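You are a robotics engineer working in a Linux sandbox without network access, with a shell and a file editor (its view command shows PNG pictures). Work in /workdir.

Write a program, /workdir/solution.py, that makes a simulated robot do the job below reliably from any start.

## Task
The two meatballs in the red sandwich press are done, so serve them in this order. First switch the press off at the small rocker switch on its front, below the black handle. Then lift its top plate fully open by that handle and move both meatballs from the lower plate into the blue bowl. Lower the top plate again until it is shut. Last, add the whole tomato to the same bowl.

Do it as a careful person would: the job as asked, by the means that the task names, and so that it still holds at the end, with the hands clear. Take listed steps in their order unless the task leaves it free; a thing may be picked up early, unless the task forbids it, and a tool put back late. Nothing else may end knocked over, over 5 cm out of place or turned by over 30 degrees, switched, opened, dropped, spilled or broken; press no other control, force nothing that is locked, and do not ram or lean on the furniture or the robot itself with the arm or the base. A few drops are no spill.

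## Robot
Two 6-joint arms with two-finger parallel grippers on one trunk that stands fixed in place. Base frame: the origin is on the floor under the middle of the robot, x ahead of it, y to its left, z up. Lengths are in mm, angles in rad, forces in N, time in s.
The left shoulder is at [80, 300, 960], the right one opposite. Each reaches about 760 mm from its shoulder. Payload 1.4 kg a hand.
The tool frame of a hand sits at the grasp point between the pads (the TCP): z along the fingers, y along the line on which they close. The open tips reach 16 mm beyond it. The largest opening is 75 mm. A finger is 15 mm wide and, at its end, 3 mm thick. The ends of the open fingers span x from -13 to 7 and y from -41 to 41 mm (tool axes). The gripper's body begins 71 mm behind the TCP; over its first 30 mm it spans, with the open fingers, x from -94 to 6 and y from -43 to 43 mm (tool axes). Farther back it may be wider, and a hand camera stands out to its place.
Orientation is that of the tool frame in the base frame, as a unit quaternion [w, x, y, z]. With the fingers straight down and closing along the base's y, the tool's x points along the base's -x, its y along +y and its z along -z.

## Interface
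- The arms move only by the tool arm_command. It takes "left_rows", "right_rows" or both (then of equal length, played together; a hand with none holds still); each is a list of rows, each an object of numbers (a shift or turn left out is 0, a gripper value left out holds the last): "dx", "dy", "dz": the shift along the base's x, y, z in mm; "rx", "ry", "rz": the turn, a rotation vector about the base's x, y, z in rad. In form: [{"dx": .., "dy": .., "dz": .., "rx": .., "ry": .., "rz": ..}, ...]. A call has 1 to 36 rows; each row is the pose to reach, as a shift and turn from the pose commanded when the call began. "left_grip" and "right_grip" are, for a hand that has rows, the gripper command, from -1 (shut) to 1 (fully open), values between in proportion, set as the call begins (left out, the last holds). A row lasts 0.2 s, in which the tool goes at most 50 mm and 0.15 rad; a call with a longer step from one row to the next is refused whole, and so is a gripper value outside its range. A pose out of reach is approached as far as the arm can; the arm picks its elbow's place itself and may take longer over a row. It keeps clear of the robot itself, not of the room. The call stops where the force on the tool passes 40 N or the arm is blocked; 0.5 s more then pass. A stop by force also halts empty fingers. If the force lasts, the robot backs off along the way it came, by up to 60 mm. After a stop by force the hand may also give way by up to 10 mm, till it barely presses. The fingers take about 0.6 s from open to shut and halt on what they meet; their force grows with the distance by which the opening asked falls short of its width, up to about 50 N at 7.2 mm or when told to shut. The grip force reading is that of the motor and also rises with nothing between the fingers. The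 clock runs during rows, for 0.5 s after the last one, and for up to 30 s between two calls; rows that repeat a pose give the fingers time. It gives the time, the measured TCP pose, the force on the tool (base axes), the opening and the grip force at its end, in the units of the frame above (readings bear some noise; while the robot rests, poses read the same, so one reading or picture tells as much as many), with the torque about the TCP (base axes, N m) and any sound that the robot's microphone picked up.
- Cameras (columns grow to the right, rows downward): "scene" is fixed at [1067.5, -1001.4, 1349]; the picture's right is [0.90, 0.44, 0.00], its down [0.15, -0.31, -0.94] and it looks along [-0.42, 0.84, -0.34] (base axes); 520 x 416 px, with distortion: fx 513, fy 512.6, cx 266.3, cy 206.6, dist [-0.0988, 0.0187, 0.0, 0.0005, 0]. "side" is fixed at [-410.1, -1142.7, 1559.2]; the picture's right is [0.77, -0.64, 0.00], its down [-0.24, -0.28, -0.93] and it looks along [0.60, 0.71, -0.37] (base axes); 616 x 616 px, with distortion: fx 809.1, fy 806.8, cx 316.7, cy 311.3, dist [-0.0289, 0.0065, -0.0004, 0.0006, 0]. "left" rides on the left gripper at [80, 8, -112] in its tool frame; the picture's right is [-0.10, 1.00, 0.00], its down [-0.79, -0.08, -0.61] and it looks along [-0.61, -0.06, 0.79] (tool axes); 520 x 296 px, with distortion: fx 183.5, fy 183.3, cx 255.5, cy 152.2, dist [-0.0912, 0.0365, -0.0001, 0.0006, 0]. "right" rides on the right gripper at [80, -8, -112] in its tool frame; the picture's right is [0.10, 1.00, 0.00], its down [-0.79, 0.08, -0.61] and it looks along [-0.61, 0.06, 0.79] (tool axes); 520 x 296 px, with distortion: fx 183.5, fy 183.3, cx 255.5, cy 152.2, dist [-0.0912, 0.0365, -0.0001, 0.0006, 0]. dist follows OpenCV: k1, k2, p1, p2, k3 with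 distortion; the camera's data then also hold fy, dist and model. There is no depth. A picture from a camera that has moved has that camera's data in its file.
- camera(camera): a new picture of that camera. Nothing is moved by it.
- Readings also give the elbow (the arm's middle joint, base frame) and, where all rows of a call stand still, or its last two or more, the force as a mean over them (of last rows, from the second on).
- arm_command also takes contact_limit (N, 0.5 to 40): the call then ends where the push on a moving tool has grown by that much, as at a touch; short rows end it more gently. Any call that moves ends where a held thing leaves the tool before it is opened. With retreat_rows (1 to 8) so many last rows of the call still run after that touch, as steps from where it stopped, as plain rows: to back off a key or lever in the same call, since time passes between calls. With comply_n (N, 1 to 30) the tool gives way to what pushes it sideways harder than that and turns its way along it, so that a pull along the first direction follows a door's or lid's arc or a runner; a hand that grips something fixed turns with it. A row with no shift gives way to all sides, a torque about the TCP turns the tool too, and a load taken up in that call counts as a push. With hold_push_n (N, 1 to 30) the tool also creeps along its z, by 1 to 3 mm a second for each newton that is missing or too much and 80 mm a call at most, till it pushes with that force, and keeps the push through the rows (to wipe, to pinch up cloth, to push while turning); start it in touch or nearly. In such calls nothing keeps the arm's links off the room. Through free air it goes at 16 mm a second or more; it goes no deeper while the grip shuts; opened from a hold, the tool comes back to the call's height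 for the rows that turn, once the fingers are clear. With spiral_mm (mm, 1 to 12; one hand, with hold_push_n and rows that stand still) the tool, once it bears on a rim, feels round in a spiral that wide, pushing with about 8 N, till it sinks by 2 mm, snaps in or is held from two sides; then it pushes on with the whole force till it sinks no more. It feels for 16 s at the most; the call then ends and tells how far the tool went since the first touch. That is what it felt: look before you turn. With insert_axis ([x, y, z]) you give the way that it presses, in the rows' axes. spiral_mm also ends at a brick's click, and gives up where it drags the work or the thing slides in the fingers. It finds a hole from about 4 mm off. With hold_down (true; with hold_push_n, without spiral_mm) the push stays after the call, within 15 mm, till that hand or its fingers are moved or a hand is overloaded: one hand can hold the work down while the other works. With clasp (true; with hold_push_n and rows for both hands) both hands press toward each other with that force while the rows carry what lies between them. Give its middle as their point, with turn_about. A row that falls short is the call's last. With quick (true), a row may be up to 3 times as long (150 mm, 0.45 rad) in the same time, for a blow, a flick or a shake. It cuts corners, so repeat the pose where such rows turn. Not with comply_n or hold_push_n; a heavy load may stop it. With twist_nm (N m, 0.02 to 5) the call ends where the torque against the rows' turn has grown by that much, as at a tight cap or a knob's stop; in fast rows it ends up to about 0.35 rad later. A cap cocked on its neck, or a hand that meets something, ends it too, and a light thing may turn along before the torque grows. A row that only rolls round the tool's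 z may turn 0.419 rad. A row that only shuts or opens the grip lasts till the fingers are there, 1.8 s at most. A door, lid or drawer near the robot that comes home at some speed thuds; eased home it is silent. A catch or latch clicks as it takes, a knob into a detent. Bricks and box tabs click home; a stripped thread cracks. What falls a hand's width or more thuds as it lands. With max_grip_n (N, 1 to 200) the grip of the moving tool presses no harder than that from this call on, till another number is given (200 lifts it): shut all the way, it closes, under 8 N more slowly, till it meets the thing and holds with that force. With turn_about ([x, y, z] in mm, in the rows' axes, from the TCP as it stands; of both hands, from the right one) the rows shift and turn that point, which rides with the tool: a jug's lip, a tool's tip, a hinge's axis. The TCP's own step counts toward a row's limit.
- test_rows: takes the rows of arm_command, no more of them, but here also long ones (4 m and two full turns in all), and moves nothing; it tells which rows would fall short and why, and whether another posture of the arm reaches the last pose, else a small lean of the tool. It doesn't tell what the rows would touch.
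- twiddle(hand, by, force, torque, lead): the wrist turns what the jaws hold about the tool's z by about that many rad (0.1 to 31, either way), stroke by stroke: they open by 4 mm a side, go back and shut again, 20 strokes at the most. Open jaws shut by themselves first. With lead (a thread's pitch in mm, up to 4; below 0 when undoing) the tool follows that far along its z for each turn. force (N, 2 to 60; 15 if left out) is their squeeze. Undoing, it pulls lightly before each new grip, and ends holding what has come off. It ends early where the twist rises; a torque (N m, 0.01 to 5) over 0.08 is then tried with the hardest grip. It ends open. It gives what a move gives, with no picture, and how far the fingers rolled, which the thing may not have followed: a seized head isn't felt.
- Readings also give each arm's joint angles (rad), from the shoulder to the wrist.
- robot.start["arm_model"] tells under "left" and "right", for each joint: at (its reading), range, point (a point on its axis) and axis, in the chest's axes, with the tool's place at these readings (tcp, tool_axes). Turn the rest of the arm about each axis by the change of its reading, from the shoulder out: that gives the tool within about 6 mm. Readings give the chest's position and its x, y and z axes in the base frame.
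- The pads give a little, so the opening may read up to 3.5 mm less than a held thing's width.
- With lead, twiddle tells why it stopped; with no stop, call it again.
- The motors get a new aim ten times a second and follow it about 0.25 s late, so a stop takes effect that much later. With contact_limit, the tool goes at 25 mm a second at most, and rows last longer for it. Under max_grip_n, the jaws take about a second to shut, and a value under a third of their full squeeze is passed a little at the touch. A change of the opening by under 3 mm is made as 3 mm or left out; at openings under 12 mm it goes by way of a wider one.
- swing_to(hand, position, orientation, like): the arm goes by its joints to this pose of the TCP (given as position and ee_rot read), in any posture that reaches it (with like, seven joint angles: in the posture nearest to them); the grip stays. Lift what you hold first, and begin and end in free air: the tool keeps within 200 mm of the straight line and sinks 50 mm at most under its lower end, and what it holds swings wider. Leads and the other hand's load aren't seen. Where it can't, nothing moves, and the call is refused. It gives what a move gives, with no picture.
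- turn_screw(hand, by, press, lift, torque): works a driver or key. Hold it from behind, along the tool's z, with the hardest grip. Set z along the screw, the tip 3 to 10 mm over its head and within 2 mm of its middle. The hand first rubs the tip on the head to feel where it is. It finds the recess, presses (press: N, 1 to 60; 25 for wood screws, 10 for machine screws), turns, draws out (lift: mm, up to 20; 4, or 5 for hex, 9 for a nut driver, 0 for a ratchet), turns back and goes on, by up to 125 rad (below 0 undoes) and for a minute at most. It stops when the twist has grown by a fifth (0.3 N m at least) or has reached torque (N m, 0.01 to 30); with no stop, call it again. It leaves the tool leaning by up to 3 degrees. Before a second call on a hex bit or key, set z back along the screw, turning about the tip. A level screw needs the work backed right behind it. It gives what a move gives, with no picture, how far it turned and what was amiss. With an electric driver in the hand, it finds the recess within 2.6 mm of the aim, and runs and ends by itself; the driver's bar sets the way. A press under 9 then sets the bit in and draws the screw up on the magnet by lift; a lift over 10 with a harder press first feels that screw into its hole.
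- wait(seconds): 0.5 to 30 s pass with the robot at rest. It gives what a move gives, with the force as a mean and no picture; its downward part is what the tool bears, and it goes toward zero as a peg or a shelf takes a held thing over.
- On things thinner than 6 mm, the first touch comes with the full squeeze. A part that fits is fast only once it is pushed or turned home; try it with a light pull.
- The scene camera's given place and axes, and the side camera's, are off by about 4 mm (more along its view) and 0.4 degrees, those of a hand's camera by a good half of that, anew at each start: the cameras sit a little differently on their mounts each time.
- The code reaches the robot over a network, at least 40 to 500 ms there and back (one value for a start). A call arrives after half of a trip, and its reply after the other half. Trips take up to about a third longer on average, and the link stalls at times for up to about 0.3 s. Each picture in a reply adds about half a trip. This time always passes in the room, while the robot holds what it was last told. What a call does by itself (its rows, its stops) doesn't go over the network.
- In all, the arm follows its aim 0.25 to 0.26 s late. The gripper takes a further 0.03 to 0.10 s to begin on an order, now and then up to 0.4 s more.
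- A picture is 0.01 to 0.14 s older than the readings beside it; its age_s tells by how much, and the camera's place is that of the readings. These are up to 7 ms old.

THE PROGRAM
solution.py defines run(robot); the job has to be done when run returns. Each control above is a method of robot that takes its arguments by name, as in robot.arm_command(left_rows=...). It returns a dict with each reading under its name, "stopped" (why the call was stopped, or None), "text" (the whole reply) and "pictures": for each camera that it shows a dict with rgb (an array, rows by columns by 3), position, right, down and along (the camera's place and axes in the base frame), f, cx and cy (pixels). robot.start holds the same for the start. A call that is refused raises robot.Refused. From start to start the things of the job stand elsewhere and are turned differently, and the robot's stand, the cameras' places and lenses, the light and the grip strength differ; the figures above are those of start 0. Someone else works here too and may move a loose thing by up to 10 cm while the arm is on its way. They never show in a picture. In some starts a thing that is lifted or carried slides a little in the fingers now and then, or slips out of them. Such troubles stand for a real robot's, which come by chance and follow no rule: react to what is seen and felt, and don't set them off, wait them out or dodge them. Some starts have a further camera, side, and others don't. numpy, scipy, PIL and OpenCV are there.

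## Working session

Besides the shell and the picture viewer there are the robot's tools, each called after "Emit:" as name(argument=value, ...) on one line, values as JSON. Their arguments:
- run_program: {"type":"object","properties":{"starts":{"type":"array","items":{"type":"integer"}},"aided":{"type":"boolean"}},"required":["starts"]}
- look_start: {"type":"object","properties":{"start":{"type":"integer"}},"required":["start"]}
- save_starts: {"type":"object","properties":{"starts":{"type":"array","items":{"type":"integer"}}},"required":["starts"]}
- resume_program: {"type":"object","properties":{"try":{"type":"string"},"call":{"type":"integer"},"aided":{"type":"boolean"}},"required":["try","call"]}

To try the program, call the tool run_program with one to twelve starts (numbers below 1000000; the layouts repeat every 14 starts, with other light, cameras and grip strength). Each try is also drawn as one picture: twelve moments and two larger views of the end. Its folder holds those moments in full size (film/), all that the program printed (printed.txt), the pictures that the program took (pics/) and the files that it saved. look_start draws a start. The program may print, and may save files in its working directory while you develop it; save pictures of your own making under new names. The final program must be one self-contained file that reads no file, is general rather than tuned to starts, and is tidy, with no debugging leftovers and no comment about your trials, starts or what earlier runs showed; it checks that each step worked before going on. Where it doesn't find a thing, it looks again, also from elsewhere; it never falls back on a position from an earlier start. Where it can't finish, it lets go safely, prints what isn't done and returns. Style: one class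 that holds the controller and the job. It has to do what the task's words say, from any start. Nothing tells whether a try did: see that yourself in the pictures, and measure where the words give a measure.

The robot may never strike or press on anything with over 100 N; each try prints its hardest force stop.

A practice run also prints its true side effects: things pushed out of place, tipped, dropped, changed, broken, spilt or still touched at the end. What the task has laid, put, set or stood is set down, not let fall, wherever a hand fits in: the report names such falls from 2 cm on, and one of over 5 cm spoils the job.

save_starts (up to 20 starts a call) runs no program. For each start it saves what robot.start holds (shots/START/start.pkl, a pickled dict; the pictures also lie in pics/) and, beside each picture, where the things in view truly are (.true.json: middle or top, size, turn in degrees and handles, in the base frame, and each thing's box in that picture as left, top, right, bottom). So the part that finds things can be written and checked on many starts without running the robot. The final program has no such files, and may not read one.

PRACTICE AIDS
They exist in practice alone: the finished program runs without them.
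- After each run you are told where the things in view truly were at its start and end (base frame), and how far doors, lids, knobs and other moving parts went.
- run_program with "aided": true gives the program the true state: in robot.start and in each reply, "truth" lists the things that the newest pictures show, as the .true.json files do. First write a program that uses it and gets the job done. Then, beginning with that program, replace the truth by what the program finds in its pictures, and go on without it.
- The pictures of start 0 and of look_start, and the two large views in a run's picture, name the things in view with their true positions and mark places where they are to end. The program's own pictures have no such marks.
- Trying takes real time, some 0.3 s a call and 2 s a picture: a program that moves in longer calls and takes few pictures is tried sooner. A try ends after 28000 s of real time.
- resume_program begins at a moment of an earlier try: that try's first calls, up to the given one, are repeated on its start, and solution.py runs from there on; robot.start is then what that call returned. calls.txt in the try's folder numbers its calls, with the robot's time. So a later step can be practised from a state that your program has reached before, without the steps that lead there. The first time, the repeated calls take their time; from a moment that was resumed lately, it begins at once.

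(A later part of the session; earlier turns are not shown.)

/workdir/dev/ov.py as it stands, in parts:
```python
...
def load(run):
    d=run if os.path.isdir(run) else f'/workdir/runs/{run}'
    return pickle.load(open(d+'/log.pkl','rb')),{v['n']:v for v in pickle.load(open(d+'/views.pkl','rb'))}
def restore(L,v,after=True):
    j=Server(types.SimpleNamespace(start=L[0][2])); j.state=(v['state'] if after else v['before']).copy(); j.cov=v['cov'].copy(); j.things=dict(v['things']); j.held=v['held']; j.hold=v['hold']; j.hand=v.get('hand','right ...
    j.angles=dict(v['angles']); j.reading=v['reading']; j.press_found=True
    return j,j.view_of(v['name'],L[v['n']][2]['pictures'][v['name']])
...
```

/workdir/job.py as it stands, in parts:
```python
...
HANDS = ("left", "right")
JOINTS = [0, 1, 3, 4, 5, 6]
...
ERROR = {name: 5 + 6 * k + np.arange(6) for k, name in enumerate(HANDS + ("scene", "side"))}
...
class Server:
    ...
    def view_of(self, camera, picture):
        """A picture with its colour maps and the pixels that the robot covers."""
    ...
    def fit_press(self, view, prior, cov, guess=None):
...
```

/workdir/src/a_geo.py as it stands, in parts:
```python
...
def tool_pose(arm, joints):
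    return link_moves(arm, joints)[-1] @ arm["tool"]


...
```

```bash
cd /workdir; cat dev/wrap.py; cat dev/stub.py; cat dev/dbg.sh; cat dev/sw.sh; cat dev/summ.py; ls runs | tail -30
```

```text
import sys,pickle,time,traceback,re
sys.path.insert(0,'/workdir')
import numpy as np, cv2, job
from job import *
np.set_printoptions(precision=1,suppress=True,linewidth=200)
LOG=[];VIEWS=[];LAST=[None]
_fe=job.fit_edges
def fe(*a,**k):
    r=_fe(*a,**k)
    if len(r[0])==4: LAST[0]=r[0][3],r[2],r[3]
    return r
job.fit_edges=fe
class Spy:
    def __init__(s,r): s.r=r; s.start=r.start; s.Refused=r.Refused; LOG.append(('start',{},r.start)); s.truth={}; s.note(r.start); s.npic=0
    def note(s,o):
        s.now=o.get('truth',[])
        for t in s.now: s.truth[t['name']]=t
    def __getattr__(s,name):
        def f(**k):
            o=getattr(s.r,name)(**k); LOG.append((name,k,o)); s.note(o)
            if name!='camera':
                h='left' if 'left_rows' in k else 'right'
                extra=[l for l in o['text'].split('\n') if not re.match(r'(clock|left|right|chest|stops so)',l)]
                print(f"[{len(LOG)-1}] t={o['clock']} {h} n={len(k.get(h+'_rows',[]))} p={np.array(o[h+'_position'])} F={np.array(o[h+'_contact_force'])} w={o[h+'_grip_width']} f={o[h+'_finger_force']}",*extra, o['stopped'] or '')
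            return o
        return f
def true_press(truth):
    t=truth.get('sandwich press')
    return None if t is None else frame(spin(UP,np.radians(t['yaw'])),[*t['centre'][:2],t['foot_top_z'][0]])
class Dbg(Server):
    def fit_press(s,*a,**k):
        r=super().fit_press(*a,**k); s.fits=getattr(s,'fits',[])+[(int(r[2]),round(float(r[3]),2))]; return r
    def look(s,cam):
        s.fits=[]; before=s.state.copy(); cov=s.cov.copy(); t=time.process_time()
        T0=np.linalg.inv(s.press())@s.tool(cam) if cam in HANDS else None
        v=super().look(cam); v['n']=len(LOG)-1
        VIEWS.append(dict(n=v['n'],name=cam,before=before,cov=cov,state=s.state.copy(),things=dict(s.things),held=s.held,hold=s.hold,hand=s.hand,spreads=dict(s.spreads),angles=dict(s.angles),reading={k:x for k,x in s.reading.items() if k!='pictures'},aligned=v['aligned']))
        msg=f"[{v['n']}] look {cam} {s.fits} lid={np.degrees(s.state[4]):.1f}"
        tr=s.robot.truth
        if 'sandwich press plate' in tr: msg+=f" (true {tr['sandwich press plate']['now']}, sw {tr.get('sandwich press switch',{}).get('now')})"
        if cam in HANDS:
            T=np.linalg.inv(s.press())@s.tool(cam)
            msg+=f" tool@press {T[:3,3]} jump {T[:3,3]-T0[:3,3]} {np.degrees(turn_between(T0,T))} mount {s.state[MOUNT[cam]]}"
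        print(msg,f'cpu {time.process_time()-t:.1f}')
        return v
    def spot(s,view,name,places):
        LAST[0]=None; s.how='spot'; ok=super().spot(view,name,places); s.how=''
        if LAST[0] is None: print('    spot',name,view['name'],len(places),'nothing')
        return ok
    def gone(s,view,name):
        r=super().gone(view,name)
        if r: print('    GONE',name)
        return r
    def measure(s,view,name,place,spread):
        ok=super().measure(view,name,place,spread); P=true_press(s.robot.truth); msg=''
        if ok:
            c=s.things[name]; msg=f'@press {within(s.press(),c)}'
            cand=[t for t in s.robot.now if name.split()[0] in t['name']]
            if cand and P is not None:
                e=[within(s.press(),c)-within(P,np.array(t['centre'])) for t in cand]; msg+=f' err {min(e,key=norm)}'
        print('   ',getattr(s,'how','') or 'confirm',name,view['name'],msg or 'FAILED',f'r{LAST[0][0]:+.1f} {LAST[0][1]} {LAST[0][2]:.2f}'); return ok
    def see_held(s,view):
        h=s.hold; super().see_held(view); print('    held',h,'->',s.hold,LAST[0][1:])
    def plan_pick(s,hand,name):
        a=super().plan_pick(hand,name); print('PLAN pick',hand,name,None if a is None else f'z {a[:3,2]*100} y {a[:3,1]*100}'); return a
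    def plan_place(s,m,r):
        p=super().plan_place(m,r); print('PLAN place',None if p is None else f'z {p[:3,2]*100} y {p[:3,1]*100} at {apply(p,s.hold)-m} hold {s.hold}'); return p
    def plan_switch(s):
        a=super().plan_switch(); b=s.press()[:3,:3].T@a; print('PLAN switch z',b[:,2]*100,'y',b[:,1]*100); return a
    def search(s,*a):
        t=time.process_time(); r=super().search(*a); print('   search merit',round(r[1],1),f'cpu {time.process_time()-t:.1f}'); return r
    def command(s,hand,aims,**k):
        r=super().command(hand,aims,**k)
        if hand=='right' and s.press_found and s.width('right')<3:
            T=s.tool('right'); d=within(s.press(),apply(T,s.leading_tip(T[:3,:3])))-ROCKER
            if norm(d)<40: print('      lead-rocker',d,'sw',s.robot.truth.get('sandwich press switch',{}).get('now'))
        return r
    def lamp_lit(s):
        r=super().lamp_lit(); print('LAMP',r,'sw',s.robot.truth.get('sandwich press switch',{}).get('now')); return r
    def let_go(s):
        traceback.print_exc(file=sys.stdout); super().let_go()
def main(robot,fn=None):
    import builtins,io,contextlib
    buf=open('debug.txt','w',buffering=1)
    with contextlib.redirect_stdout(buf):
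        try:
            j=Dbg(Spy(robot)); (fn or Dbg.serve)(j)
        except Exception: traceback.print_exc(file=sys.stdout)
        finally: finish()
    buf.close()
    lines=open('debug.txt').read().split('\n')
    print('\n'.join(l[:200] for l in lines[-4:]), 'calls',len(LOG))
def finish():
    pickle.dump(LOG,open('log.pkl','wb')); pickle.dump(VIEWS,open('views.pkl','wb'))
import sys; sys.path.insert(0,'/workdir/dev')
from wrap import *
def run(robot):
    main(robot)
# dbg.sh run from to
awk -v a=$2 -v b=$3 '/^\[[0-9]+\]/{n=substr($1,2)+0} n>=a&&n<=b' /workdir/runs/$1/debug.txt | sed 's/ mount.*//; s/(true/(/; s/ lid=[^)]*)//' | cut -c1-170
# sw.sh run: the attempts at the switch
awk '/PLAN switch/{print; next} /LAMP/{print ""; print; next} /lead-rocker/{sub(/ *lead-rocker /,""); gsub(/ +/," "); printf "%s |", $0}' /workdir/runs/$1/debug.txt
from ov import *
import glob
# summ.py run... : events of a run from the truth
def short(n): return n.split()[-1]
for pat in sys.argv[1:]:
  for d in sorted(glob.glob('/workdir/runs/'+pat+'*'),key=lambda x:(x.split('_start')[0],int(x.split('_start')[1].split('_')[0]))):
    L,V=load(d); dbg=open(d+'/debug.txt').read().split('\n')
    print('==',os.path.basename(d),'calls',len(L),'side' if 'side' in L[0][2]['pictures'] else '', dbg[-2][:110])
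    last={}; w={h:75 for h in HANDS}; prevballs=[]; rel=None
    for i,(n,k,o) in enumerate(L):
        tr=o.get('truth',[])
        balls=[np.array(t['centre']) for t in tr if t['name']=='meatball']
        for t in tr:
            nm=short(t['name']); c=np.array(t['centre'])
            if nm in('bowl','press','tomato'):
                held=i in V and V[i]['held']=='tomato' or w['right']>55 and w['right']<69
                if nm in last and norm(c-last[nm])>2.5 and not(nm=='tomato' and held): print(f'   [{i}] {nm} moved {c-last[nm]} tilt {t["tilt"]}')
                if nm not in last or norm(c-last[nm])>2.5: last[nm]=c
        if n=='arm_command':
            h='left' if 'left_rows' in k else 'right'
            if o.get('stopped'): print(f'   [{i}] STOP',o['stopped'])
            if o.get('heard'): print(f'   [{i}] heard',o['heard']) if o['heard'].strip()!='click' else None
            g=k.get(h+'_grip')
            pv=max([x for x in V if x<i],default=0); held=V[pv]['held'] if pv else None
            if g is not None and g>-1 and held and o[h+'_grip_width']>w[h]+3 and i-pv<=2:
                tp=np.array(o[h+'_position']); c=[np.array(t['centre']) for t in L[pv][2].get('truth',[]) if short(t['name'])==kind_of(held)]
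                if c:
                    c=min(c,key=lambda x:norm(x-tp)); j,_=restore(L,V[pv])
                    from wrap import true_press
                    P=[true_press({t['name']:t for t in L[q][2]['truth']}) for q in range(pv,-1,-1) if any(t['name']=='sandwich press' for t in L[q][2].get('truth',[]))][0]
                    th=within(j.tool(h),apply(j.press(),within(P,c)))
                    print(f'   [{i}] release {held} rel bowl {(c-last["bowl"])[:2]} h {c[2]-740:.0f} pitch {np.degrees(np.arcsin(-j.tool(h)[2,2])):.0f} hold {j.hold.round()} true {th.round()}')
            w[h]=o[h+'_grip_width']
    print('   plans',sum('PLAN pick' in l for l in dbg),sum('PLAN place' in l for l in dbg),'switch',sum('PLAN switch' in l for l in dbg),'unaligned',sum(not v['aligned'] for v in V.values())-1,'bowl',last.get('bowl'))
015_start1
015_start11
015_start2
015_start3
015_start5
015_start9
016_start0
016_start1
016_start10
016_start12
016_start13
016_start2
016_start3
016_start4
016_start5
016_start7
016_start8
016_start9
017_start0
017_start11
017_start14
017_start15
017_start21
017_start23
017_start24
017_start26
017_start27
017_start28
017_start6
017_start7
```

```bash
cd /workdir; sh dev/dbg.sh 017_start21 1 16; echo ....; sh dev/dbg.sh 017_start21 62 74; echo ....; sh dev/dbg.sh 017_start21 197 204; cat dev/ov.py
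```

```text
[1] look scene [] cpu 0.0
[2] look scene [(233, 0.92)] cpu 0.1
[3] look side [(236, 1.0)] cpu 0.2
    spot bowl scene @press [287.8 -74.9  21.3] err [-20.3  11.5  -6.7] r-0.3 23 0.79
    spot tomato scene @press [ 239.2 -261.5   26.3] err [8.5 0.2 0.3] r-0.6 45 0.94
[4] t=6.6 right n=10 p=[ 423.2 -104.1 1054.8] F=[2.7 0.7 0.2] w=75.0 f=0.0 
[5] look right [(185, 1.0)] tool@press [  75.1 -297.6  301.7] jump [12.2 -4.1 -9.5] [-4.5 -2.1 -0.3]
[6] t=9.3 right n=8 p=[ 601.1 -181.3  965.5] F=[-14.1  -1.5  -4.2] w=75.0 f=0.0 
[7] look right [(58, 0.3), (160, 0.88)] tool@press [ 227.4 -210.4  191.2] jump [-10.3  -9.2 -14.7] [-3.6  1.9 -0. ]
    confirm bowl right @press [309.4 -84.2  25.3] err [ 1.3  2.2 -2.7] r-0.2 28 1.00
[8] t=12.1 right n=7 p=[ 528.4 -299.8 1015.8] F=[ 3.9 -1.   2.8] w=75.0 f=0.1 
[9] look right [(26, 0.21), (25, 0.2), (26, 0.21), (25, 0.2), (25, 0.2), (26, 0.21)] tool@press [ 280.  -336.9  247.6] jump [-0.7 -1.8 -1.7] [-0.4  0.2 -0.1]
    confirm tomato right FAILED r-0.0 6 0.12
    spot tomato right @press [ 220.7 -293.8   22.9] err [ -9.9 -32.2  -3.1] r-1.8 48 1.00
[10] t=14.6 right n=5 p=[ 485.  -228.1 1004.2] F=[-6.2  0.  -3.1] w=75.0 f=0.1 
[11] look right [(39, 0.31), (40, 0.31), (39, 0.31), (40, 0.32), (39, 0.31), (39, 0.31)] tool@press [ 198.8 -330.9  243. ] jump [-0.9  0.8  0.1] [ 0.  -0.   0.1]
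    confirm tomato right @press [ 215.4 -291.    23.2] err [-15.3 -29.3  -2.8] r-1.3 41 0.85
   search merit 6.6 cpu 3.4
PLAN switch z [  4.9  96.3 -26.4] y [-43.8  25.8  86.1]
[12] t=24.6 right n=3 p=[ 487.7 -226.9 1001.5] F=[-3.2 -1.3 -2.3] w=0.5 f=0.1 
[13] t=28.5 right n=16 p=[497.7 -88.4 834.9] F=[-2.1 -0.4  3.6] w=0.5 f=0.1 
[14] look right [(82, 0.86)] tool@press [ 105.7 -217.1   72.9] jump [ 7.6 14.6 21.8] [ 3.  -1.1 -0.8]
[15] t=30.6 right n=5 p=[524.7 -70.8 806.8] F=[-3.5 -1.9  5.5] w=0.5 f=0.2 
      lead-rocker [ -0.8 -28.8   7.7] sw 7.0
[16] look right [(93, 0.83)] tool@press [ 109.5 -185.9   44.7] jump [ 3.7 -0.4  1.4] [-0.3 -0.  -1. ]
....
[62] t=98.7 right n=16 p=[ 500.8  -87.3 1048.7] F=[-5.1 -1.9 -2.2] w=75.0 f=0.1 
[63] look right [(157, 0.81)] tool@press [ 101.7 -228.6  298.8] jump [ 0.5  5.7 -1.5] [ 0.6 -0.7  0.4]
    spot meatball 1 right @press [ 47.9 -93.1  74.5] err [-1.4 -1.3 -0.5] r+4.3 48 1.00
    spot meatball 2 right @press [-86.3 -70.2  74.5] err [ 3.2 -3.5 -0.5] r-2.3 45 0.94
   search merit 4.4 cpu 2.6
PLAN pick right meatball 1 z [ 41.7  26.3 -87. ] y [-53.3  84.6  -0. ]
[64] t=103.3 right n=3 p=[ 500.6  -86.5 1048.5] F=[-4.4 -2.  -2.7] w=52.0 f=0.0 
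[65] t=105.5 right n=8 p=[568.   28.4 910.8] F=[-3.7 -2.3 -1.3] w=52.0 f=0.0 
[66] look right [(0, 0.0), (0, 0.0), (0, 0.0)] tool@press [  47.2 -113.1  155.8] jump [ 0.2 -3.1 -4. ] [-0.9  0.  -0.1]
    confirm meatball 1 right FAILED r+0.5 3 0.06
[67] t=107.4 right n=3 p=[559.2  22.7 918. ] F=[-1.4  0.1 -2.5] w=52.0 f=0.1 
[68] t=108.9 right n=3 p=[560.7  23.3 926.1] F=[-2.2 -0.4 -2.3] w=75.0 f=0.0 
[69] t=111.2 right n=8 p=[ 433.4  -13.8 1068.5] F=[4.3 2.8 4.8] w=75.0 f=0.0 
[70] look right [(6, 0.07), (5, 0.06), (6, 0.07), (6, 0.07), (6, 0.07), (6, 0.07)] tool@press [   7.1 -242.5  322.6] jump [ 0.3 -0.  -0.2] [ 0.  0. -0.]
    spot meatball 1 right 14800 nothing
[71] t=115.7 right n=14 p=[ 681.6 -159.1 1029.4] F=[0.2 0.  2.7] w=75.0 f=0.1 
[72] look right [(77, 0.91)] tool@press [ 261.1 -120.5  271.6] jump [-2.3 -0.7 -3.3] [-0.3  0.6  0.2]
    confirm bowl right @press [308.3 -90.2  25.5] err [ 0.1 -3.8 -2.5] r-0.1 40 0.83
    spot meatball 1 right 1089 nothing
[73] t=118.2 right n=7 p=[ 566.1 -115.  1051. ] F=[7.6 1.9 2.8] w=75.0 f=0.0 
[74] look right [(226, 0.9)] tool@press [ 161.  -189.   293.4] jump [ 2.4  1.3 -1.3] [0.2 0.1 0.1]
    spot meatball 1 right @press [-79.7 -73.1  74.4] err [ 9.7 -6.4 -0.6] r+0.8 41 0.85
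    spot meatball 2 right @press [ 49.8 -94.   74.5] err [ 0.6 -2.2 -0.5] r+3.5 48 1.00
   search merit 4.4 cpu 2.5
PLAN pick right meatball 2 z [ 41.5  26.1 -87.1] y [-53.3  84.6   0. ]
....
[197] t=319.1 right n=8 p=[ 707.1 -181.7  883.6] F=[13.7  1.8  0.3] w=70.6 f=0.0 
[198] t=323.6 right n=19 p=[ 676.4 -141.6 1025.3] F=[-8.4 -3.4 -3.8] w=70.6 f=0.1 
[199] look right [(74, 0.97)] tool@press [ 246.3 -118.2  269.2] jump [ 0.4 -3.5 -4.7] [-1.2  0.   0.1]
    confirm bowl right @press [310.  -84.4  26.8] err [ 0.1  3.1 -1.2] r+0.0 22 0.63
[200] t=325.8 right n=5 p=[ 694.3 -216.9 1039.3] F=[12.7  1.9  3.6] w=70.6 f=0.2 
[201] look right [(48, 0.27), (48, 0.27), (47, 0.27), (48, 0.27), (37, 0.22), (48, 0.27)] tool@press [ 317.3 -144.5  279.5] jump [ 0.4 -0.7  0.8] [ 0.  -0.1 -0. ]
    confirm tomato right FAILED r+0.1 2 0.06
    spot tomato right @press [ 296.6 -126.9   53.3] err [  4.2 -44.2  -5.7] r-0.1 17 0.52
[202] t=328.6 right n=7 p=[ 652.6 -140.6 1001.1] F=[4.7 0.8 0. ] w=70.6 f=0.1 
[203] look right [(78, 1.0)] tool@press [ 234.9 -133.   243.2] jump [2.1 0.2 2.3] [ 0.3 -0.2 -0.4]
    confirm tomato right FAILED r+0.0 0 0.00
    spot tomato right @press [295.5 -85.7  59. ] err [ 3.1 -3.   0. ] r+0.2 25 0.89
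[204] t=330.7 right n=5 p=[ 640.7 -231.1 1065.4] F=[7.5 0.9 3.3] w=70.6 f=0.1 
import sys,pickle,types,os
sys.path.insert(0,'/workdir')
import numpy as np,cv2,job
from job import *
np.set_printoptions(precision=2,suppress=True,linewidth=200)
def load(run):
    d=run if os.path.isdir(run) else f'/workdir/runs/{run}'
    return pickle.load(open(d+'/log.pkl','rb')),{v['n']:v for v in pickle.load(open(d+'/views.pkl','rb'))}
def restore(L,v,after=True):
    j=Server(types.SimpleNamespace(start=L[0][2])); j.state=(v['state'] if after else v['before']).copy(); j.cov=v['cov'].copy(); j.things=dict(v['things']); j.held=v['held']; j.hold=v['hold']; j.hand=v.get('hand','right'); j.spreads=dict(v.get('spreads',{k:np.eye(2)*6 for k in j.things}))
    j.angles=dict(v['angles']); j.reading=v['reading']; j.press_found=True
    return j,j.view_of(v['name'],L[v['n']][2]['pictures'][v['name']])
def draw(j,view,sc=2,marks=True,gamma=0.7):
    im=(255*(view['rgb'][...,::-1]/255.)**gamma).astype(np.uint8)
    hid=view['robot']|j.things_mask(view,j.things)
    im=cv2.resize(im,None,fx=sc,fy=sc,interpolation=cv2.INTER_CUBIC)
    if marks:
        cs,_=cv2.findContours(cv2.resize(hid.astype(np.uint8),None,fx=sc,fy=sc,interpolation=cv2.INTER_NEAREST),cv2.RETR_LIST,cv2.CHAIN_APPROX_SIMPLE); cv2.drawContours(im,cs,-1,(255,128,0),1)
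        cam=j.camera_pose(view,j.state); K=np.linalg.inv(j.press())@cam
        X,N,C,_=press_edges(j.state[4],K[:3,3]); px=project(view,within(K,X)); ac=unit(project(view,within(K,X+.3*N))-px)
        sh,fo,se=edge_shifts(view,hid,px,ac,C,4)
        P=lambda p:tuple(int(x) for x in (p+.5)*sc)
        for p,a,s,f,e in zip(px,ac,sh,fo,se):
            if e:
                cv2.circle(im,P(p),1,(0,255,0) if f else (255,0,255),-1)
                if f: cv2.line(im,P(p),P(p+a*s),(0,255,255),1)
        for X,c in((ROCKER,(255,255,0)),(LAMP,(255,255,255))):
            x=within(K,X)
            if x[2]>0: cv2.drawMarker(im,P(project(view,x)),c,cv2.MARKER_CROSS,8)
        if view['name'] in HANDS:
            for p in project(view,within(j.mount(view['name'],j.state),finger_edges(j.width(view['name']))[0])): cv2.circle(im,P(p),1,(0,160,255),-1)
    return im
if __name__=='__main__':
    L,V=load(sys.argv[1]); sc=float(sys.argv[2]); marks=int(sys.argv[3]); ims=[]
    for n in map(int,sys.argv[4:]):
        j,view=restore(L,V[n]); im=draw(j,view,sc,marks)
        if view['name'] in HANDS: im=np.ascontiguousarray(im[::-1,::-1])
        cv2.putText(im,str(n),(5,22),0,.8,(0,255,255),2); ims.append(im)
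    cols=max(1,int(2100//ims[0].shape[1])); h=max(i.shape[0] for i in ims); w=max(i.shape[1] for i in ims)
    M=np.zeros((-(-len(ims)//cols)*h,min(cols,len(ims))*w,3),np.uint8)
    for k,i in enumerate(ims): M[k//cols*h:k//cols*h+i.shape[0],k%cols*w:k%cols*w+i.shape[1]]=i
    cv2.imwrite('/workdir/v/ov.png',M)
```

```bash
cd /workdir/dev; cat > unal.py <<'E'
from ov import *
import glob
for pat in sys.argv[1:]:
  for d in sorted(glob.glob('/workdir/runs/'+pat+'*')):
    L,V=load(d)
    for n,v in V.items():
        if not v['aligned'] and n>2:
            p=L[n][2]['pictures'][v['name']]
            j,view=restore(L,v,False)
            # wide fit
            cov=j.cov.copy(); idx=ERROR[v['name']]
            cov[idx,idx]+=np.radians(4)**2 if v['name'] in HANDS else 0
            best=None
            rng=np.random.default_rng(0)
            for k in range(25):
                g=rng.multivariate_normal(j.state,cov) if k else j.state
                f=j.fit_press(view,j.state,cov,g)
                if best is None or f[2]*f[3]>best[2]*best[3]: best=f
            prev=[q for q in range(n) if L[q][0]=='arm_command'][-1:]
            dq=np.degrees(view['joints']-np.array(L[prev[0]][2][v['name']+'_joint angles'])[JOINTS]) if prev and v['name'] in HANDS else None
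            print(os.path.basename(d),n,v['name'],'age',p.get('age_s'),best[2],round(best[3],2),'dE',np.degrees(best[0][idx]-j.state[idx]).round(1),'dread',None if dq is None else dq.round(1))
E
python unal.py 017
```

```text
017_start15 71 right age 0.019 25 0.93 dE [-0.1  0.2  0.1  0.1 -0.5  0.8] dread [-0.   0.4 -0.7  0.3 -0.  -0.1]
017_start21 9 right age 0.034 162 0.96 dE [ 0.1 -1.4 -1.1 -1.4 -0.3  0.4] dread [-0.  -0.1  0.5  0.1  0.1  0. ]
017_start21 11 right age 0.037 143 0.99 dE [-0.  -1.3 -1.4 -1.4  0.   0.2] dread [ 0.2  0.1 -0.1  0.   0.   0.1]
017_start21 66 right age 0.032 79 0.9 dE [-0.5  3.2  0.9  3.  -0.6 -0.4] dread [-0.   0.1  0.3  0.5  0.   0. ]
017_start21 70 right age 0.044 129 0.88 dE [-0.8 -1.2 -3.1 -2.7 -1.1 -0.9] dread [-0.  -0.   0.1 -0.1 -0.   0. ]
017_start21 201 right age 0.04 173 0.92 dE [ 0.2  0.4 -4.8 -0.1 -0.2  0.3] dread [-0.1 -0.2  0.2 -0.1  0.  -0.1]
017_start28 220 right age 0.106 58 1.0 dE [-0.2 -0.2  2.1 -0.5 -0.1 -0.5] dread [ 0.   0.4 -0.9  0.6  0.  -0.1]
```

```bash
cd /workdir; head -12 runs/017_start21/calls.txt | cut -c1-150; cat > solution.py <<'E'
import numpy as np, cv2, time
def run(robot):
    ims=[]
    for k in range(14):
        o=robot.camera(camera='right'); p=o['pictures']['right']
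        g=cv2.cvtColor(p['rgb'],cv2.COLOR_RGB2GRAY).astype(np.float32)[:170]
        ims.append(g)
        s,_=cv2.phaseCorrelate(ims[0],g)
        print(k,o.get('clock'),p.get('age_s'),np.round(p['position'],1),np.round(p['along'],3),np.round(s,1))
        if k>8: robot.wait(seconds=1)
E
```

```text
1 0.1 s camera
2 3.3 s camera
3 3.6 s camera
4 6.6 s arm_command
5 6.7 s camera
6 9.3 s arm_command
7 9.4 s camera
8 12.1 s arm_command
9 12.2 s camera
10 14.6 s arm_command
11 14.7 s camera
12 24.6 s arm_command
```

Emit:
resume_program(try="017_start21", call=8)

```text
start 21: the program ran to its end; ended at 23 s after 19 calls; force stops 0; side effects: none; picture: runs/018_start21/film.png
truly, at the start (base frame, mm): sandwich press switch middle [580.0, -48.0, 767.0], turned to 7.0 degrees (shut -7.0, open 7.0); sandwich press plate middle [614.0, 110.0, 852.0], turned to 7.9 degrees (shut 0.0, open 100.0); meatball middle [582.0, 28.0, 815.0], turned 28.0 degrees; blue rice bowl middle [735.0, -181.0, 768.0], turned -106.0 degrees; meatball middle [523.0, 156.0, 815.0], turned 37.0 degrees; tomato middle [547.0, -218.0, 766.0], turned -4.0 degrees; sandwich press middle [629.0, 121.0, 774.0], turned -55.0 degrees; sandwich press cord middle [757.0, 281.0, 775.0]
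truly, at the end (base frame, mm): sandwich press switch middle [580.0, -48.0, 767.0], turned to 7.0 degrees (shut -7.0, open 7.0); sandwich press plate middle [614.0, 110.0, 852.0], turned to 7.9 degrees (shut 0.0, open 100.0); meatball middle [582.0, 28.0, 815.0], turned 28.0 degrees; blue rice bowl middle [735.0, -181.0, 768.0], turned -106.0 degrees; meatball middle [523.0, 156.0, 815.0], turned 37.0 degrees; tomato middle [547.0, -218.0, 766.0], turned -4.0 degrees; sandwich press middle [629.0, 121.0, 774.0], turned -55.0 degrees; sandwich press cord middle [757.0, 281.0, 775.0]
truly, parts that move: sandwich press switch turns from -7 (shut) to 7 (open) degrees: 7 at the start, 7 to 7 on the way, 7 at the end; sandwich press plate turns from 0 (shut) to 100 (open) degrees: 7.9 at the start, 7.9 to 7.9 on the way, 7.9 at the end
0 None 0.024 [ 412.1 -328.  1085. ] [ 0.852  0.205 -0.483] [0. 0.]
1 None 0.045 [ 411.1 -328.1 1083.4] [ 0.847  0.205 -0.49 ] [-0.6  3.8]
2 None 0.045 [ 411.2 -328.1 1083.3] [ 0.847  0.205 -0.49 ] [-0.5  3.8]
3 None 0.035 [ 411.2 -328.1 1083.3] [ 0.847  0.205 -0.49 ] [-0.5  3.8]
4 None 0.025 [ 411.1 -328.1 1083.3] [ 0.847  0.205 -0.49 ] [-0.5  3.8]
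5 None 0.045 [ 411.1 -328.1 1083.3] [ 0.847  0.205 -0.49 ] [-0.1  1. ]
6 None 0.015 [ 411.1 -328.1 1083.3] [ 0.847  0.205 -0.49 ] [-0.1  0.9]
7 None 0.039 [ 411.1 -328.1 1083.3] [ 0.847  0.205 -0.49 ] [-0.5  3.8]
8 None 0.039 [ 411.1 -328.1 1083.3] [ 0.847  0.205 -0.49 ] [-0.5  3.8]
9 None 0.043 [ 411.1 -328.1 1083.3] [ 0.847  0.205 -0.49 ] [-0.5  3.8]
10 None 0.018 [ 411.1 -328.2 1083.4] [ 0.847  0.205 -0.49 ] [-0.4  3.8]
11 None 0.026 [ 411.  -328.2 1083.4] [ 0.847  0.204 -0.49 ] [-0.4  3.8]
12 None 0.017 [ 411.  -328.2 1083.4] [ 0.847  0.204 -0.491] [-0.3  3.9]
13 None 0.016 [ 411.  -328.2 1083.4] [ 0.847  0.204 -0.491] [-0.3  3.9]
```

```bash
cd /workdir; ls runs/018_start21/pics | head -40; cd dev; cat > t1.py <<'E'
from ov import *
import json,glob
from PIL import Image
L,V=load('017_start21')
j,view=restore(L,V[9],False)
ims=[]
def fit(view):
    cov=j.cov.copy(); idx=ERROR['right']; cov[idx,idx]+=np.radians(4)**2
    rng=np.random.default_rng(0); best=None
    for k in range(15):
        g=rng.multivariate_normal(j.state,cov) if k else j.state
        f=j.fit_press(view,j.state,cov,g)
        if best is None or f[2]*f[3]>best[2]*best[3]: best=f
    return best[2],round(best[3],2),np.degrees(best[0][idx]-j.state[idx]).round(1), np.degrees(view['joints']).round(2)
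print('orig',fit(view)); ims.append(view['rgb'])
for f in sorted(glob.glob('/workdir/runs/018_start21/pics/*right.png')):
    p=json.load(open(f[:-4]+'.json')); q=dict(L[9][2]['pictures']['right'])
    for k in ('position','right','down','along'): q[k]=p[k]
    q['rgb']=np.array(Image.open(f).convert('RGB'))
    v=j.view_of('right',q); print(os.path.basename(f),fit(v)); ims.append(q['rgb'])
ims=ims[:9]
cv2.imwrite('/workdir/v/ov.png',np.vstack([np.hstack(ims[i:i+3]) for i in (0,3,6)])[...,::-1])
E
python t1.py
```

```text
012_right.json
012_right.png
013_right.json
013_right.png
014_right.json
014_right.png
015_right.json
015_right.png
016_right.json
016_right.png
017_right.json
017_right.png
018_right.json
018_right.png
019_right.json
019_right.png
020_right.json
020_right.png
021_right.json
021_right.png
023_right.json
023_right.png
026_right.json
026_right.png
028_right.json
028_right.png
030_right.json
030_right.png
orig (np.int64(162), np.float64(0.96), array([ 0.1, -1.4, -1.1, -1.4, -0.3,  0.4]), array([-0.94, 35.47, 50.53, 71.08, 84.98, -8.69]))
012_right.png (np.int64(163), np.float64(0.97), array([ 0.2, -1.5, -1.1, -1.3, -0.3,  0.5]), array([-0.93, 35.49, 50.49, 71.05, 85.  , -8.7 ]))
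013_right.png (np.int64(160), np.float64(0.95), array([ 0.1, -1.1, -1.9, -0.6, -0.2,  0.3]), array([-0.96, 35.45, 51.07, 71.04, 84.97, -8.68]))
014_right.png (np.int64(162), np.float64(0.97), array([ 0.2, -1.6, -1.1, -1.1, -0.1,  0.4]), array([-0.96, 35.48, 51.05, 71.04, 84.97, -8.68]))
015_right.png (np.int64(161), np.float64(0.96), array([ 0.1, -1.3, -1.8, -0.6, -0.1,  0.3]), array([-0.96, 35.48, 51.05, 71.04, 84.97, -8.68]))
016_right.png (np.int64(162), np.float64(0.96), array([ 0.2, -1.4, -1.6, -0.6, -0. ,  0.4]), array([-0.96, 35.44, 51.1 , 71.02, 84.97, -8.68]))
017_right.png (np.int64(158), np.float64(0.94), array([ 0.1, -1.5, -1.2, -1.1, -0.2,  0.3]), array([-0.96, 35.45, 51.1 , 71.02, 84.97, -8.68]))
018_right.png (np.int64(162), np.float64(0.97), array([ 0.1, -1.2, -1.7, -0.8, -0.2,  0.3]), array([-0.96, 35.45, 51.1 , 71.02, 84.97, -8.68]))
019_right.png (np.int64(158), np.float64(0.95), array([ 0.1, -1.2, -1.5, -1. , -0.3,  0.3]), array([-0.96, 35.45, 51.1 , 71.02, 84.97, -8.68]))
020_right.png (np.int64(158), np.float64(0.95), array([ 0.2, -1.5, -1.4, -0.8, -0. ,  0.5]), array([-0.96, 35.45, 51.1 , 71.02, 84.97, -8.68]))
021_right.png (np.int64(156), np.float64(0.93), array([ 0.1, -1.2, -1.6, -0.8, -0.2,  0.3]), array([-0.96, 35.45, 51.1 , 71.02, 84.97, -8.68]))
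023_right.png (np.int64(162), np.float64(0.96), array([ 0.1, -1.3, -1.7, -0.7, -0.2,  0.3]), array([-0.98, 35.46, 51.05, 71.06, 84.96, -8.69]))
026_right.png (np.int64(162), np.float64(0.97), array([ 0.1, -1.2, -1.7, -0.9, -0.2,  0.2]), array([-0.98, 35.43, 51.11, 71.04, 84.97, -8.68]))
028_right.png (np.int64(161), np.float64(0.96), array([ 0. , -1.2, -1.5, -1. , -0.4,  0.2]), array([-0.98, 35.43, 51.11, 71.04, 84.97, -8.68]))
030_right.png (np.int64(164), np.float64(0.98), array([ 0.2, -1.2, -2. , -0.4, -0.1,  0.4]), array([-0.98, 35.43, 51.1 , 71.04, 84.98, -8.68]))
```

```bash
cd /workdir/dev; cat > t2.py <<'E'
from ov import *
L,V=load(sys.argv[1]); hand='right'
last=None
for n,v in V.items():
    if v['name']!=hand: continue
    j,view=restore(L,v,v['aligned'])
    st=j.state
    if not v['aligned']:
        cov=j.cov.copy(); idx=ERROR[hand]; cov[idx,idx]+=np.radians(4)**2
        rng=np.random.default_rng(0); best=None
        for k in range(20):
            g=rng.multivariate_normal(j.state,cov) if k else j.state
            f=j.fit_press(view,j.state,cov,g)
            if best is None or f[2]*f[3]>best[2]*best[3]: best=f
        st=best[0]
    e=np.degrees(st[ERROR[hand]]); q=np.degrees(view['joints'])
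    arm=j.arms[hand]; T=tool_pose(arm,view['joints']+st[ERROR[hand]]); T0=tool_pose(arm,view['joints'])
    print(n,'U' if not v['aligned'] else ' ','q',q.round(0),'dq',None if last is None else (q-last).round(0),'e',e.round(1),'pitch %.1f'%(e[1:4].sum()),'dz %.0f'%(T-T0)[2,3])
    last=q
E
python t2.py 017_start21
```

```text
5   q [29. 19. 67. 68. 97. 21.] dq None e [-0.7  1.9 -0.8  2.8  2.  -1.5] pitch 3.9 dz -11
7   q [ 10.  52.  35.  63.  76. -26.] dq [-19.  34. -32.  -5. -21. -47.] e [ 0.1  3.  -0.4  5.2  2.2 -0.4] pitch 7.8 dz -32
9 U q [-1. 35. 51. 71. 85. -9.] dq [-11. -17.  15.   8.   9.  17.] e [ 0.2  1.6 -1.6  3.8  1.9 -0. ] pitch 3.8 dz -8
11 U q [ 6. 37. 49. 82. 85. 20.] dq [ 7.  2. -2. 11.  0. 29.] e [ 0.1  1.8 -1.8  3.8  2.2 -0.2] pitch 3.7 dz -6
14   q [ 15.  47. 135. -83.  72.  59.] dq [   9.    9.   86. -164.  -14.   39.] e [-0.   1.4 -2.1  5.3  2.7 -0.3] pitch 4.5 dz -22
16   q [ 17.  54. 125. -78.  72.  59.] dq [  1.   7. -10.   5.   1.   1.] e [-0.3  1.  -1.7  5.6  3.1 -0.2] pitch 4.9 dz -22
18   q [ 17.  56. 121. -76.  73.  59.] dq [ 1.  2. -4.  1.  0.  0.] e [-0.4  0.9 -1.7  5.7  3.1 -0.2] pitch 5.0 dz -22
27   q [ 15.  49. 136. -84.  70.  59.] dq [-2. -7. 15. -8. -2. -1.] e [-0.2  0.6 -1.4  5.9  2.9 -0.3] pitch 5.1 dz -22
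63   q [ 21.  24.  66.  54.  68. -38.] dq [  6. -25. -70. 138.  -3. -97.] e [ 0.1  1.5 -2.2  5.   3.3 -0.6] pitch 4.3 dz -9
66 U q [32. 61. 33. 51. 86.  0.] dq [ 11.  37. -33.  -3.  19.  38.] e [-0.5  4.7 -1.4  8.   2.7 -1. ] pitch 11.3 dz -49
70 U q [ 42.  32.  46.  71. 102.  -5.] dq [ 10. -29.  14.  20.  15.  -5.] e [-0.7  0.3 -5.4  2.4  2.2 -1.4] pitch -2.7 dz 24
72   q [ 16.  40.  60.  29.  87. -99.] dq [-26.   9.  14. -43. -15. -94.] e [ 0.2  1.6 -2.1  5.2  2.9 -0.3] pitch 4.7 dz -17
74   q [  15.   29.   63.   55.   60. -108.] dq [ -1. -12.   3.  27. -27.  -9.] e [-0.1  2.1 -2.2  4.8  2.6 -0.6] pitch 4.7 dz -17
77   q [32. 60. 34. 51. 88.  0.] dq [ 17.  31. -29.  -4.  27. 108.] e [-0.4  1.9 -2.2  5.3  2.7 -1. ] pitch 5.0 dz -15
79   q [33. 65. 35. 47. 88.  1.] dq [ 1.  5.  1. -3. -0.  1.] e [-0.5  1.8 -2.2  5.4  2.7 -1.1] pitch 5.0 dz -13
81   q [33. 68. 33. 44. 88.  1.] dq [-0.  4. -2. -4. -0.  0.] e [-0.5  1.7 -2.2  5.6  2.7 -1.1] pitch 5.1 dz -13
83   q [33. 68. 36. 41. 87.  1.] dq [ 0.  0.  2. -2. -0.  0.] e [-0.5  1.7 -2.2  5.7  2.7 -1. ] pitch 5.1 dz -13
86   q [33. 61. 36. 49. 87.  1.] dq [ 0. -8.  1.  8. -0. -0.] e [-0.5  1.8 -2.2  5.5  2.6 -1.1] pitch 5.1 dz -13
88   q [11. 63. 54.  7. 91.  3.] dq [-22.   3.  18. -42.   3.   2.] e [-0.   1.6 -2.4  5.5  2.3 -0.8] pitch 4.7 dz -17
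90   q [10. 72. 44.  9. 90.  3.] dq [ -1.   9. -10.   1.  -0.   0.] e [-0.   1.7 -2.4  5.5  2.  -0.6] pitch 4.7 dz -17
92   q [10. 77. 38. 10. 91.  2.] dq [-0.  5. -6.  2.  0. -1.] e [-0.   1.7 -2.5  5.5  1.8 -0.6] pitch 4.8 dz -18
95   q [10. 80. 34. 12. 91.  2.] dq [ 0.  3. -4.  1.  0. -0.] e [ 0.   1.6 -2.5  5.4  1.6 -0.7] pitch 4.5 dz -16
97   q [10. 80. 32. 13. 91.  2.] dq [ 0. -0. -2.  1.  0.  0.] e [ 0.   1.8 -2.3  5.6  1.7 -0.7] pitch 5.0 dz -20
102   q [ 17.  53.  44.  36.  96. -85.] dq [  7. -27.  12.  24.   5. -87.] e [-0.4  1.9 -2.3  5.4  1.9 -0.6] pitch 5.0 dz -17
104   q [ 30.  31.  48.  69.  79. -71.] dq [ 14. -22.   4.  32. -17.  14.] e [-0.4  2.2 -2.4  5.2  2.6 -1.1] pitch 5.0 dz -13
107   q [43. 58. 41. 40. 80. -9.] dq [ 13.  27.  -8. -29.   1.  61.] e [-0.7  2.2 -2.5  5.2  2.5 -1.1] pitch 4.9 dz -18
109   q [44. 62. 41. 35. 80. -9.] dq [ 1.  5.  1. -5.  0.  0.] e [-0.7  2.2 -2.6  5.3  2.5 -1.2] pitch 4.9 dz -18
111   q [44. 67. 36. 37. 80. -9.] dq [ 0.  5. -5.  1.  0.  0.] e [-0.7  2.3 -2.8  5.6  2.6 -1.3] pitch 5.1 dz -18
113   q [44. 70. 34. 35. 80. -9.] dq [-0.  3. -1. -2. -0.  0.] e [-0.6  2.4 -2.9  5.8  2.6 -1.4] pitch 5.2 dz -19
116   q [44. 59. 44. 39. 80. -9.] dq [ -0. -11.   9.   4.  -0.  -0.] e [-0.6  2.7 -3.4  5.8  2.3 -1.4] pitch 5.2 dz -18
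122   q [10. 61. 50. 20. 86. -1.] dq [-34.   3.   6. -18.   6.   8.] e [-0.1  2.1 -3.   5.7  1.9 -1. ] pitch 4.8 dz -17
124   q [ 9. 69. 44. 20. 86. -1.] dq [-1.  7. -6. -1.  0. -1.] e [-0.   2.1 -3.1  5.8  1.9 -0.7] pitch 4.8 dz -17
126   q [ 9. 72. 41. 20. 86. -1.] dq [ 0.  3. -3.  0.  0.  0.] e [-0.1  2.  -3.   5.7  1.9 -0.5] pitch 4.7 dz -16
128   q [ 9. 75. 36. 22. 86. -2.] dq [ 0.  3. -4.  2. -0. -0.] e [-0.1  2.1 -3.   5.7  1.9 -0.5] pitch 4.7 dz -17
130   q [ 9. 76. 35. 23. 87. -1.] dq [ 0.  1. -2.  1.  0.  0.] e [-0.   2.1 -3.   5.6  1.8 -0.5] pitch 4.7 dz -17
136   q [   8.   44.   54.   41.   75. -103.] dq [  -1.  -32.   19.   18.  -11. -102.] e [-0.2  2.3 -2.8  5.7  1.9 -0.6] pitch 5.1 dz -19
166   q [ 10.  42.  57.  50.  81. -25.] dq [ 2. -1.  3. 10.  6. 78.] e [-0.5  2.5 -3.4  5.4  1.9 -0.3] pitch 4.6 dz -11
168   q [ 34.  37.  56.  69. 103.  30.] dq [24. -5. -1. 19. 22. 55.] e [-0.6  2.6 -3.1  5.1  2.3 -0.6] pitch 4.5 dz -6
170   q [14. 25. 85. 48. 78.  5.] dq [-20. -12.  29. -21. -25. -25.] e [-0.2  2.3 -2.4  4.6  2.1 -0.7] pitch 4.5 dz -9
173   q [ 9. 42. 76. 42. 88.  0.] dq [-5. 17. -9. -6. 10. -5.] e [-0.   1.9 -2.5  4.7  1.9 -0.5] pitch 4.1 dz -6
175   q [ 9. 46. 78. 36. 88.  0.] dq [-0.  4.  2. -6.  0. -0.] e [ 0.   1.8 -2.5  4.7  1.8 -0.5] pitch 4.0 dz -6
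177   q [ 9. 50. 79. 33. 88.  0.] dq [-0.  3.  1. -3. -0.  0.] e [ 0.1  1.8 -2.4  4.7  1.8 -0.5] pitch 4.0 dz -6
179   q [ 9. 52. 78. 31. 88.  0.] dq [ 0.  3. -1. -2.  0.  0.] e [ 0.1  1.7 -2.4  4.7  1.8 -0.5] pitch 4.0 dz -6
182   q [ 9. 45. 77. 40. 88.  0.] dq [-0. -8. -1.  9.  0.  0.] e [-0.2  1.8 -2.1  4.7  1.9 -0.5] pitch 4.3 dz -7
184   q [10. 61. 50. 19. 90.  2.] dq [  1.  16. -28. -21.   2.   2.] e [-0.1  1.8 -1.9  4.8  2.  -0.2] pitch 4.8 dz -20
186   q [10. 69. 42. 17. 90.  2.] dq [ 0.  8. -8. -2.  0. -0.] e [-0.1  1.9 -1.9  4.8  2.1 -0. ] pitch 4.8 dz -21
188   q [10. 73. 37. 19. 90.  2.] dq [ 0.  4. -5.  2. -0.  0.] e [-0.1  1.9 -1.9  4.9  2.2 -0.1] pitch 4.8 dz -21
191   q [10. 75. 34. 22. 90.  2.] dq [ 0.  3. -3.  2.  0. -0.] e [-0.1  0.9 -2.5  4.6  2.  -0.1] pitch 3.0 dz -5
194   q [10. 75. 35. 21. 90.  2.] dq [ 0. -1.  1. -1.  0.  0.] e [-0.   1.5 -2.2  4.7  2.2 -0.4] pitch 4.0 dz -14
199   q [ 20.  54.  31.  52.  94. -92.] dq [  9. -21.  -4.  32.   4. -94.] e [-0.2  1.7 -1.8  5.5  2.4 -0.7] pitch 5.4 dz -18
201 U q [  8.  45.  47.  37.  78. -84.] dq [-11.  -9.  16. -15. -17.   8.] e [ 0.   2.1 -6.6  5.4  2.2 -0.4] pitch 0.9 dz 10
203   q [  15.   36.   70.   28.   76. -107.] dq [  7.  -9.  23. -10.  -2. -23.] e [-0.3  1.9 -2.4  5.5  2.6 -0.5] pitch 5.0 dz -18
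205   q [   3.   25.   77.   25.   63. -103.] dq [-12. -11.   7.  -3. -14.   4.] e [-0.   2.  -2.5  5.6  2.5 -0.3] pitch 5.1 dz -20
```

Emit:
resume_program(try="017_start21", call=65)

```text
start 21: the program ran to its end; ended at 116 s after 19 calls; force stops 0; side effects: panini lid is still touched; picture: runs/019_start21/film.png
truly, at the start (base frame, mm): sandwich press switch middle [580.0, -48.0, 767.0], turned to 7.0 degrees (shut -7.0, open 7.0); sandwich press plate middle [614.0, 110.0, 852.0], turned to 7.9 degrees (shut 0.0, open 100.0); meatball middle [582.0, 28.0, 815.0], turned 28.0 degrees; blue rice bowl middle [735.0, -181.0, 768.0], turned -106.0 degrees; meatball middle [523.0, 156.0, 815.0], turned 37.0 degrees; tomato middle [547.0, -218.0, 766.0], turned -4.0 degrees; sandwich press middle [629.0, 121.0, 774.0], turned -55.0 degrees; sandwich press cord middle [757.0, 281.0, 775.0]
truly, at the end (base frame, mm): sandwich press switch middle [580.0, -48.0, 768.0], turned to -7.0 degrees (shut -7.0, open 7.0); sandwich press plate middle [763.0, 214.0, 946.0], turned to 99.9 degrees (shut 0.0, open 100.0); meatball middle [582.0, 28.0, 815.0], turned 28.0 degrees; blue rice bowl middle [735.0, -181.0, 768.0], turned -106.0 degrees; meatball middle [523.0, 156.0, 815.0], turned 37.0 degrees; tomato middle [547.0, -218.0, 766.0], turned -4.0 degrees; sandwich press middle [629.0, 121.0, 774.0], turned -55.0 degrees; sandwich press cord middle [757.0, 281.0, 775.0]; sandwich press plug middle [850.0, 300.0, 754.0], turned -90.0 degrees; strawberry middle [950.0, -150.0, 757.0], turned -90.0 degrees
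truly, parts that move: sandwich press switch turns from -7 (shut) to 7 (open) degrees: 7 at the start, -7 to 7 on the way, -7 at the end; sandwich press plate turns from 0 (shut) to 100 (open) degrees: 7.9 at the start, 7.8 to 99.9 on the way, 99.9 at the end
0 None 0.032 [463.1 -54.3 952.5] [ 0.75   0.592 -0.296] [0. 0.]
1 None 0.022 [462.2 -55.2 953.4] [ 0.748  0.592 -0.302] [0.8 0.6]
2 None 0.022 [462.2 -55.2 953.6] [ 0.748  0.592 -0.302] [0.1 0. ]
3 None 0.026 [462.  -55.2 953.5] [ 0.747  0.592 -0.303] [-0.3 -0.2]
4 None 0.026 [462.1 -55.2 953.5] [ 0.747  0.592 -0.302] [0.2 0.2]
5 None 0.026 [462.1 -55.2 953.5] [ 0.747  0.592 -0.302] [-0.2  0.2]
6 None 0.026 [462.6 -54.6 954.2] [ 0.748  0.592 -0.298] [-0.3 -0.5]
7 None 0.047 [463.  -54.6 955. ] [ 0.749  0.593 -0.295] [-0.1  0.6]
8 None 0.037 [463.  -54.6 955. ] [ 0.749  0.593 -0.295] [-0.1  0.4]
9 None 0.027 [463.  -54.6 955. ] [ 0.749  0.593 -0.295] [-0.4  0.4]
10 None 0.039 [463.  -54.5 955. ] [ 0.749  0.593 -0.294] [0.1 0.4]
11 None 0.047 [463.  -54.5 955. ] [ 0.749  0.593 -0.294] [-0.1  0.5]
12 None 0.035 [463.  -54.4 955. ] [ 0.749  0.593 -0.294] [-0.2  0.3]
13 None 0.02 [463.  -54.3 955. ] [ 0.749  0.593 -0.294] [-0.1  0.5]
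```

```bash
cd /workdir/dev; sed -i "s/V\[9\]/V[66]/; s/L\[9\]/L[66]/; s/018_start21/019_start21/" t1.py; python t1.py | sed 's/np.int64//; s/np.float64//; s/array//g'
```

```text
orig ((79), (0.9), ([-0.5,  3.2,  0.9,  3. , -0.6, -0.4]), ([31.89, 61.34, 32.79, 50.91, 86.33,  0.21]))
085_right.png ((75), (0.86), ([-0.6,  2.9,  1.3,  2.7, -0.7, -0.5]), ([31.91, 61.3 , 32.92, 50.82, 86.36,  0.22]))
086_right.png ((75), (0.84), ([-0.6,  2.5,  1.2,  2.3, -0.7, -0.4]), ([31.88, 61.3 , 32.74, 51.37, 86.31,  0.19]))
087_right.png ((82), (0.88), ([-0.6,  2.1,  0.7,  2.1, -0.8, -0.5]), ([31.88, 61.31, 32.68, 51.41, 86.31,  0.19]))
088_right.png ((85), (0.87), ([-0.5,  1.7,  0.5,  1.8, -0.5, -0.3]), ([31.89, 61.31, 32.72, 51.44, 86.32,  0.2 ]))
089_right.png ((88), (0.9), ([-0.3,  1.3,  0.2,  1.5, -0.1, -0.1]), ([31.88, 61.33, 32.68, 51.44, 86.31,  0.19]))
090_right.png ((95), (0.93), ([-0.3,  0.7,  0.2,  0.9, -0.2, -0.2]), ([31.88, 61.33, 32.68, 51.44, 86.31,  0.19]))
091_right.png ((89), (0.86), ([-0.4,  0.2,  0.3,  0.5, -0.3, -0.3]), ([31.91, 61.39, 32.37, 51.43, 86.33,  0.21]))
092_right.png ((94), (0.9), ([-0.2,  0.1,  0.3,  0.4,  0. , -0.1]), ([31.89, 61.3 , 32.33, 51.35, 86.32,  0.19]))
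093_right.png ((90), (0.87), ([-0.3,  0.3, -0.1,  0.6, -0.1, -0.2]), ([31.89, 61.3 , 32.34, 51.35, 86.32,  0.19]))
094_right.png ((91), (0.88), ([-0.4,  0.3,  0. ,  0.5, -0.3, -0.4]), ([31.89, 61.29, 32.34, 51.35, 86.32,  0.19]))
096_right.png ((92), (0.88), ([-0.3,  0.3, -0. ,  0.6, -0.1, -0.2]), ([31.9 , 61.3 , 32.32, 51.34, 86.33,  0.19]))
098_right.png ((92), (0.88), ([-0.5,  0.3,  0.1,  0.4, -0.5, -0.5]), ([31.9 , 61.28, 32.37, 51.31, 86.32,  0.19]))
101_right.png ((96), (0.92), ([-0.3,  0.2,  0.1,  0.5, -0.2, -0.3]), ([31.91, 61.29, 32.34, 51.31, 86.33,  0.19]))
103_right.png ((91), (0.88), ([-0.3,  0.2,  0.2,  0.4, -0.2, -0.3]), ([31.92, 61.31, 32.3 , 51.32, 86.33,  0.2 ]))
```

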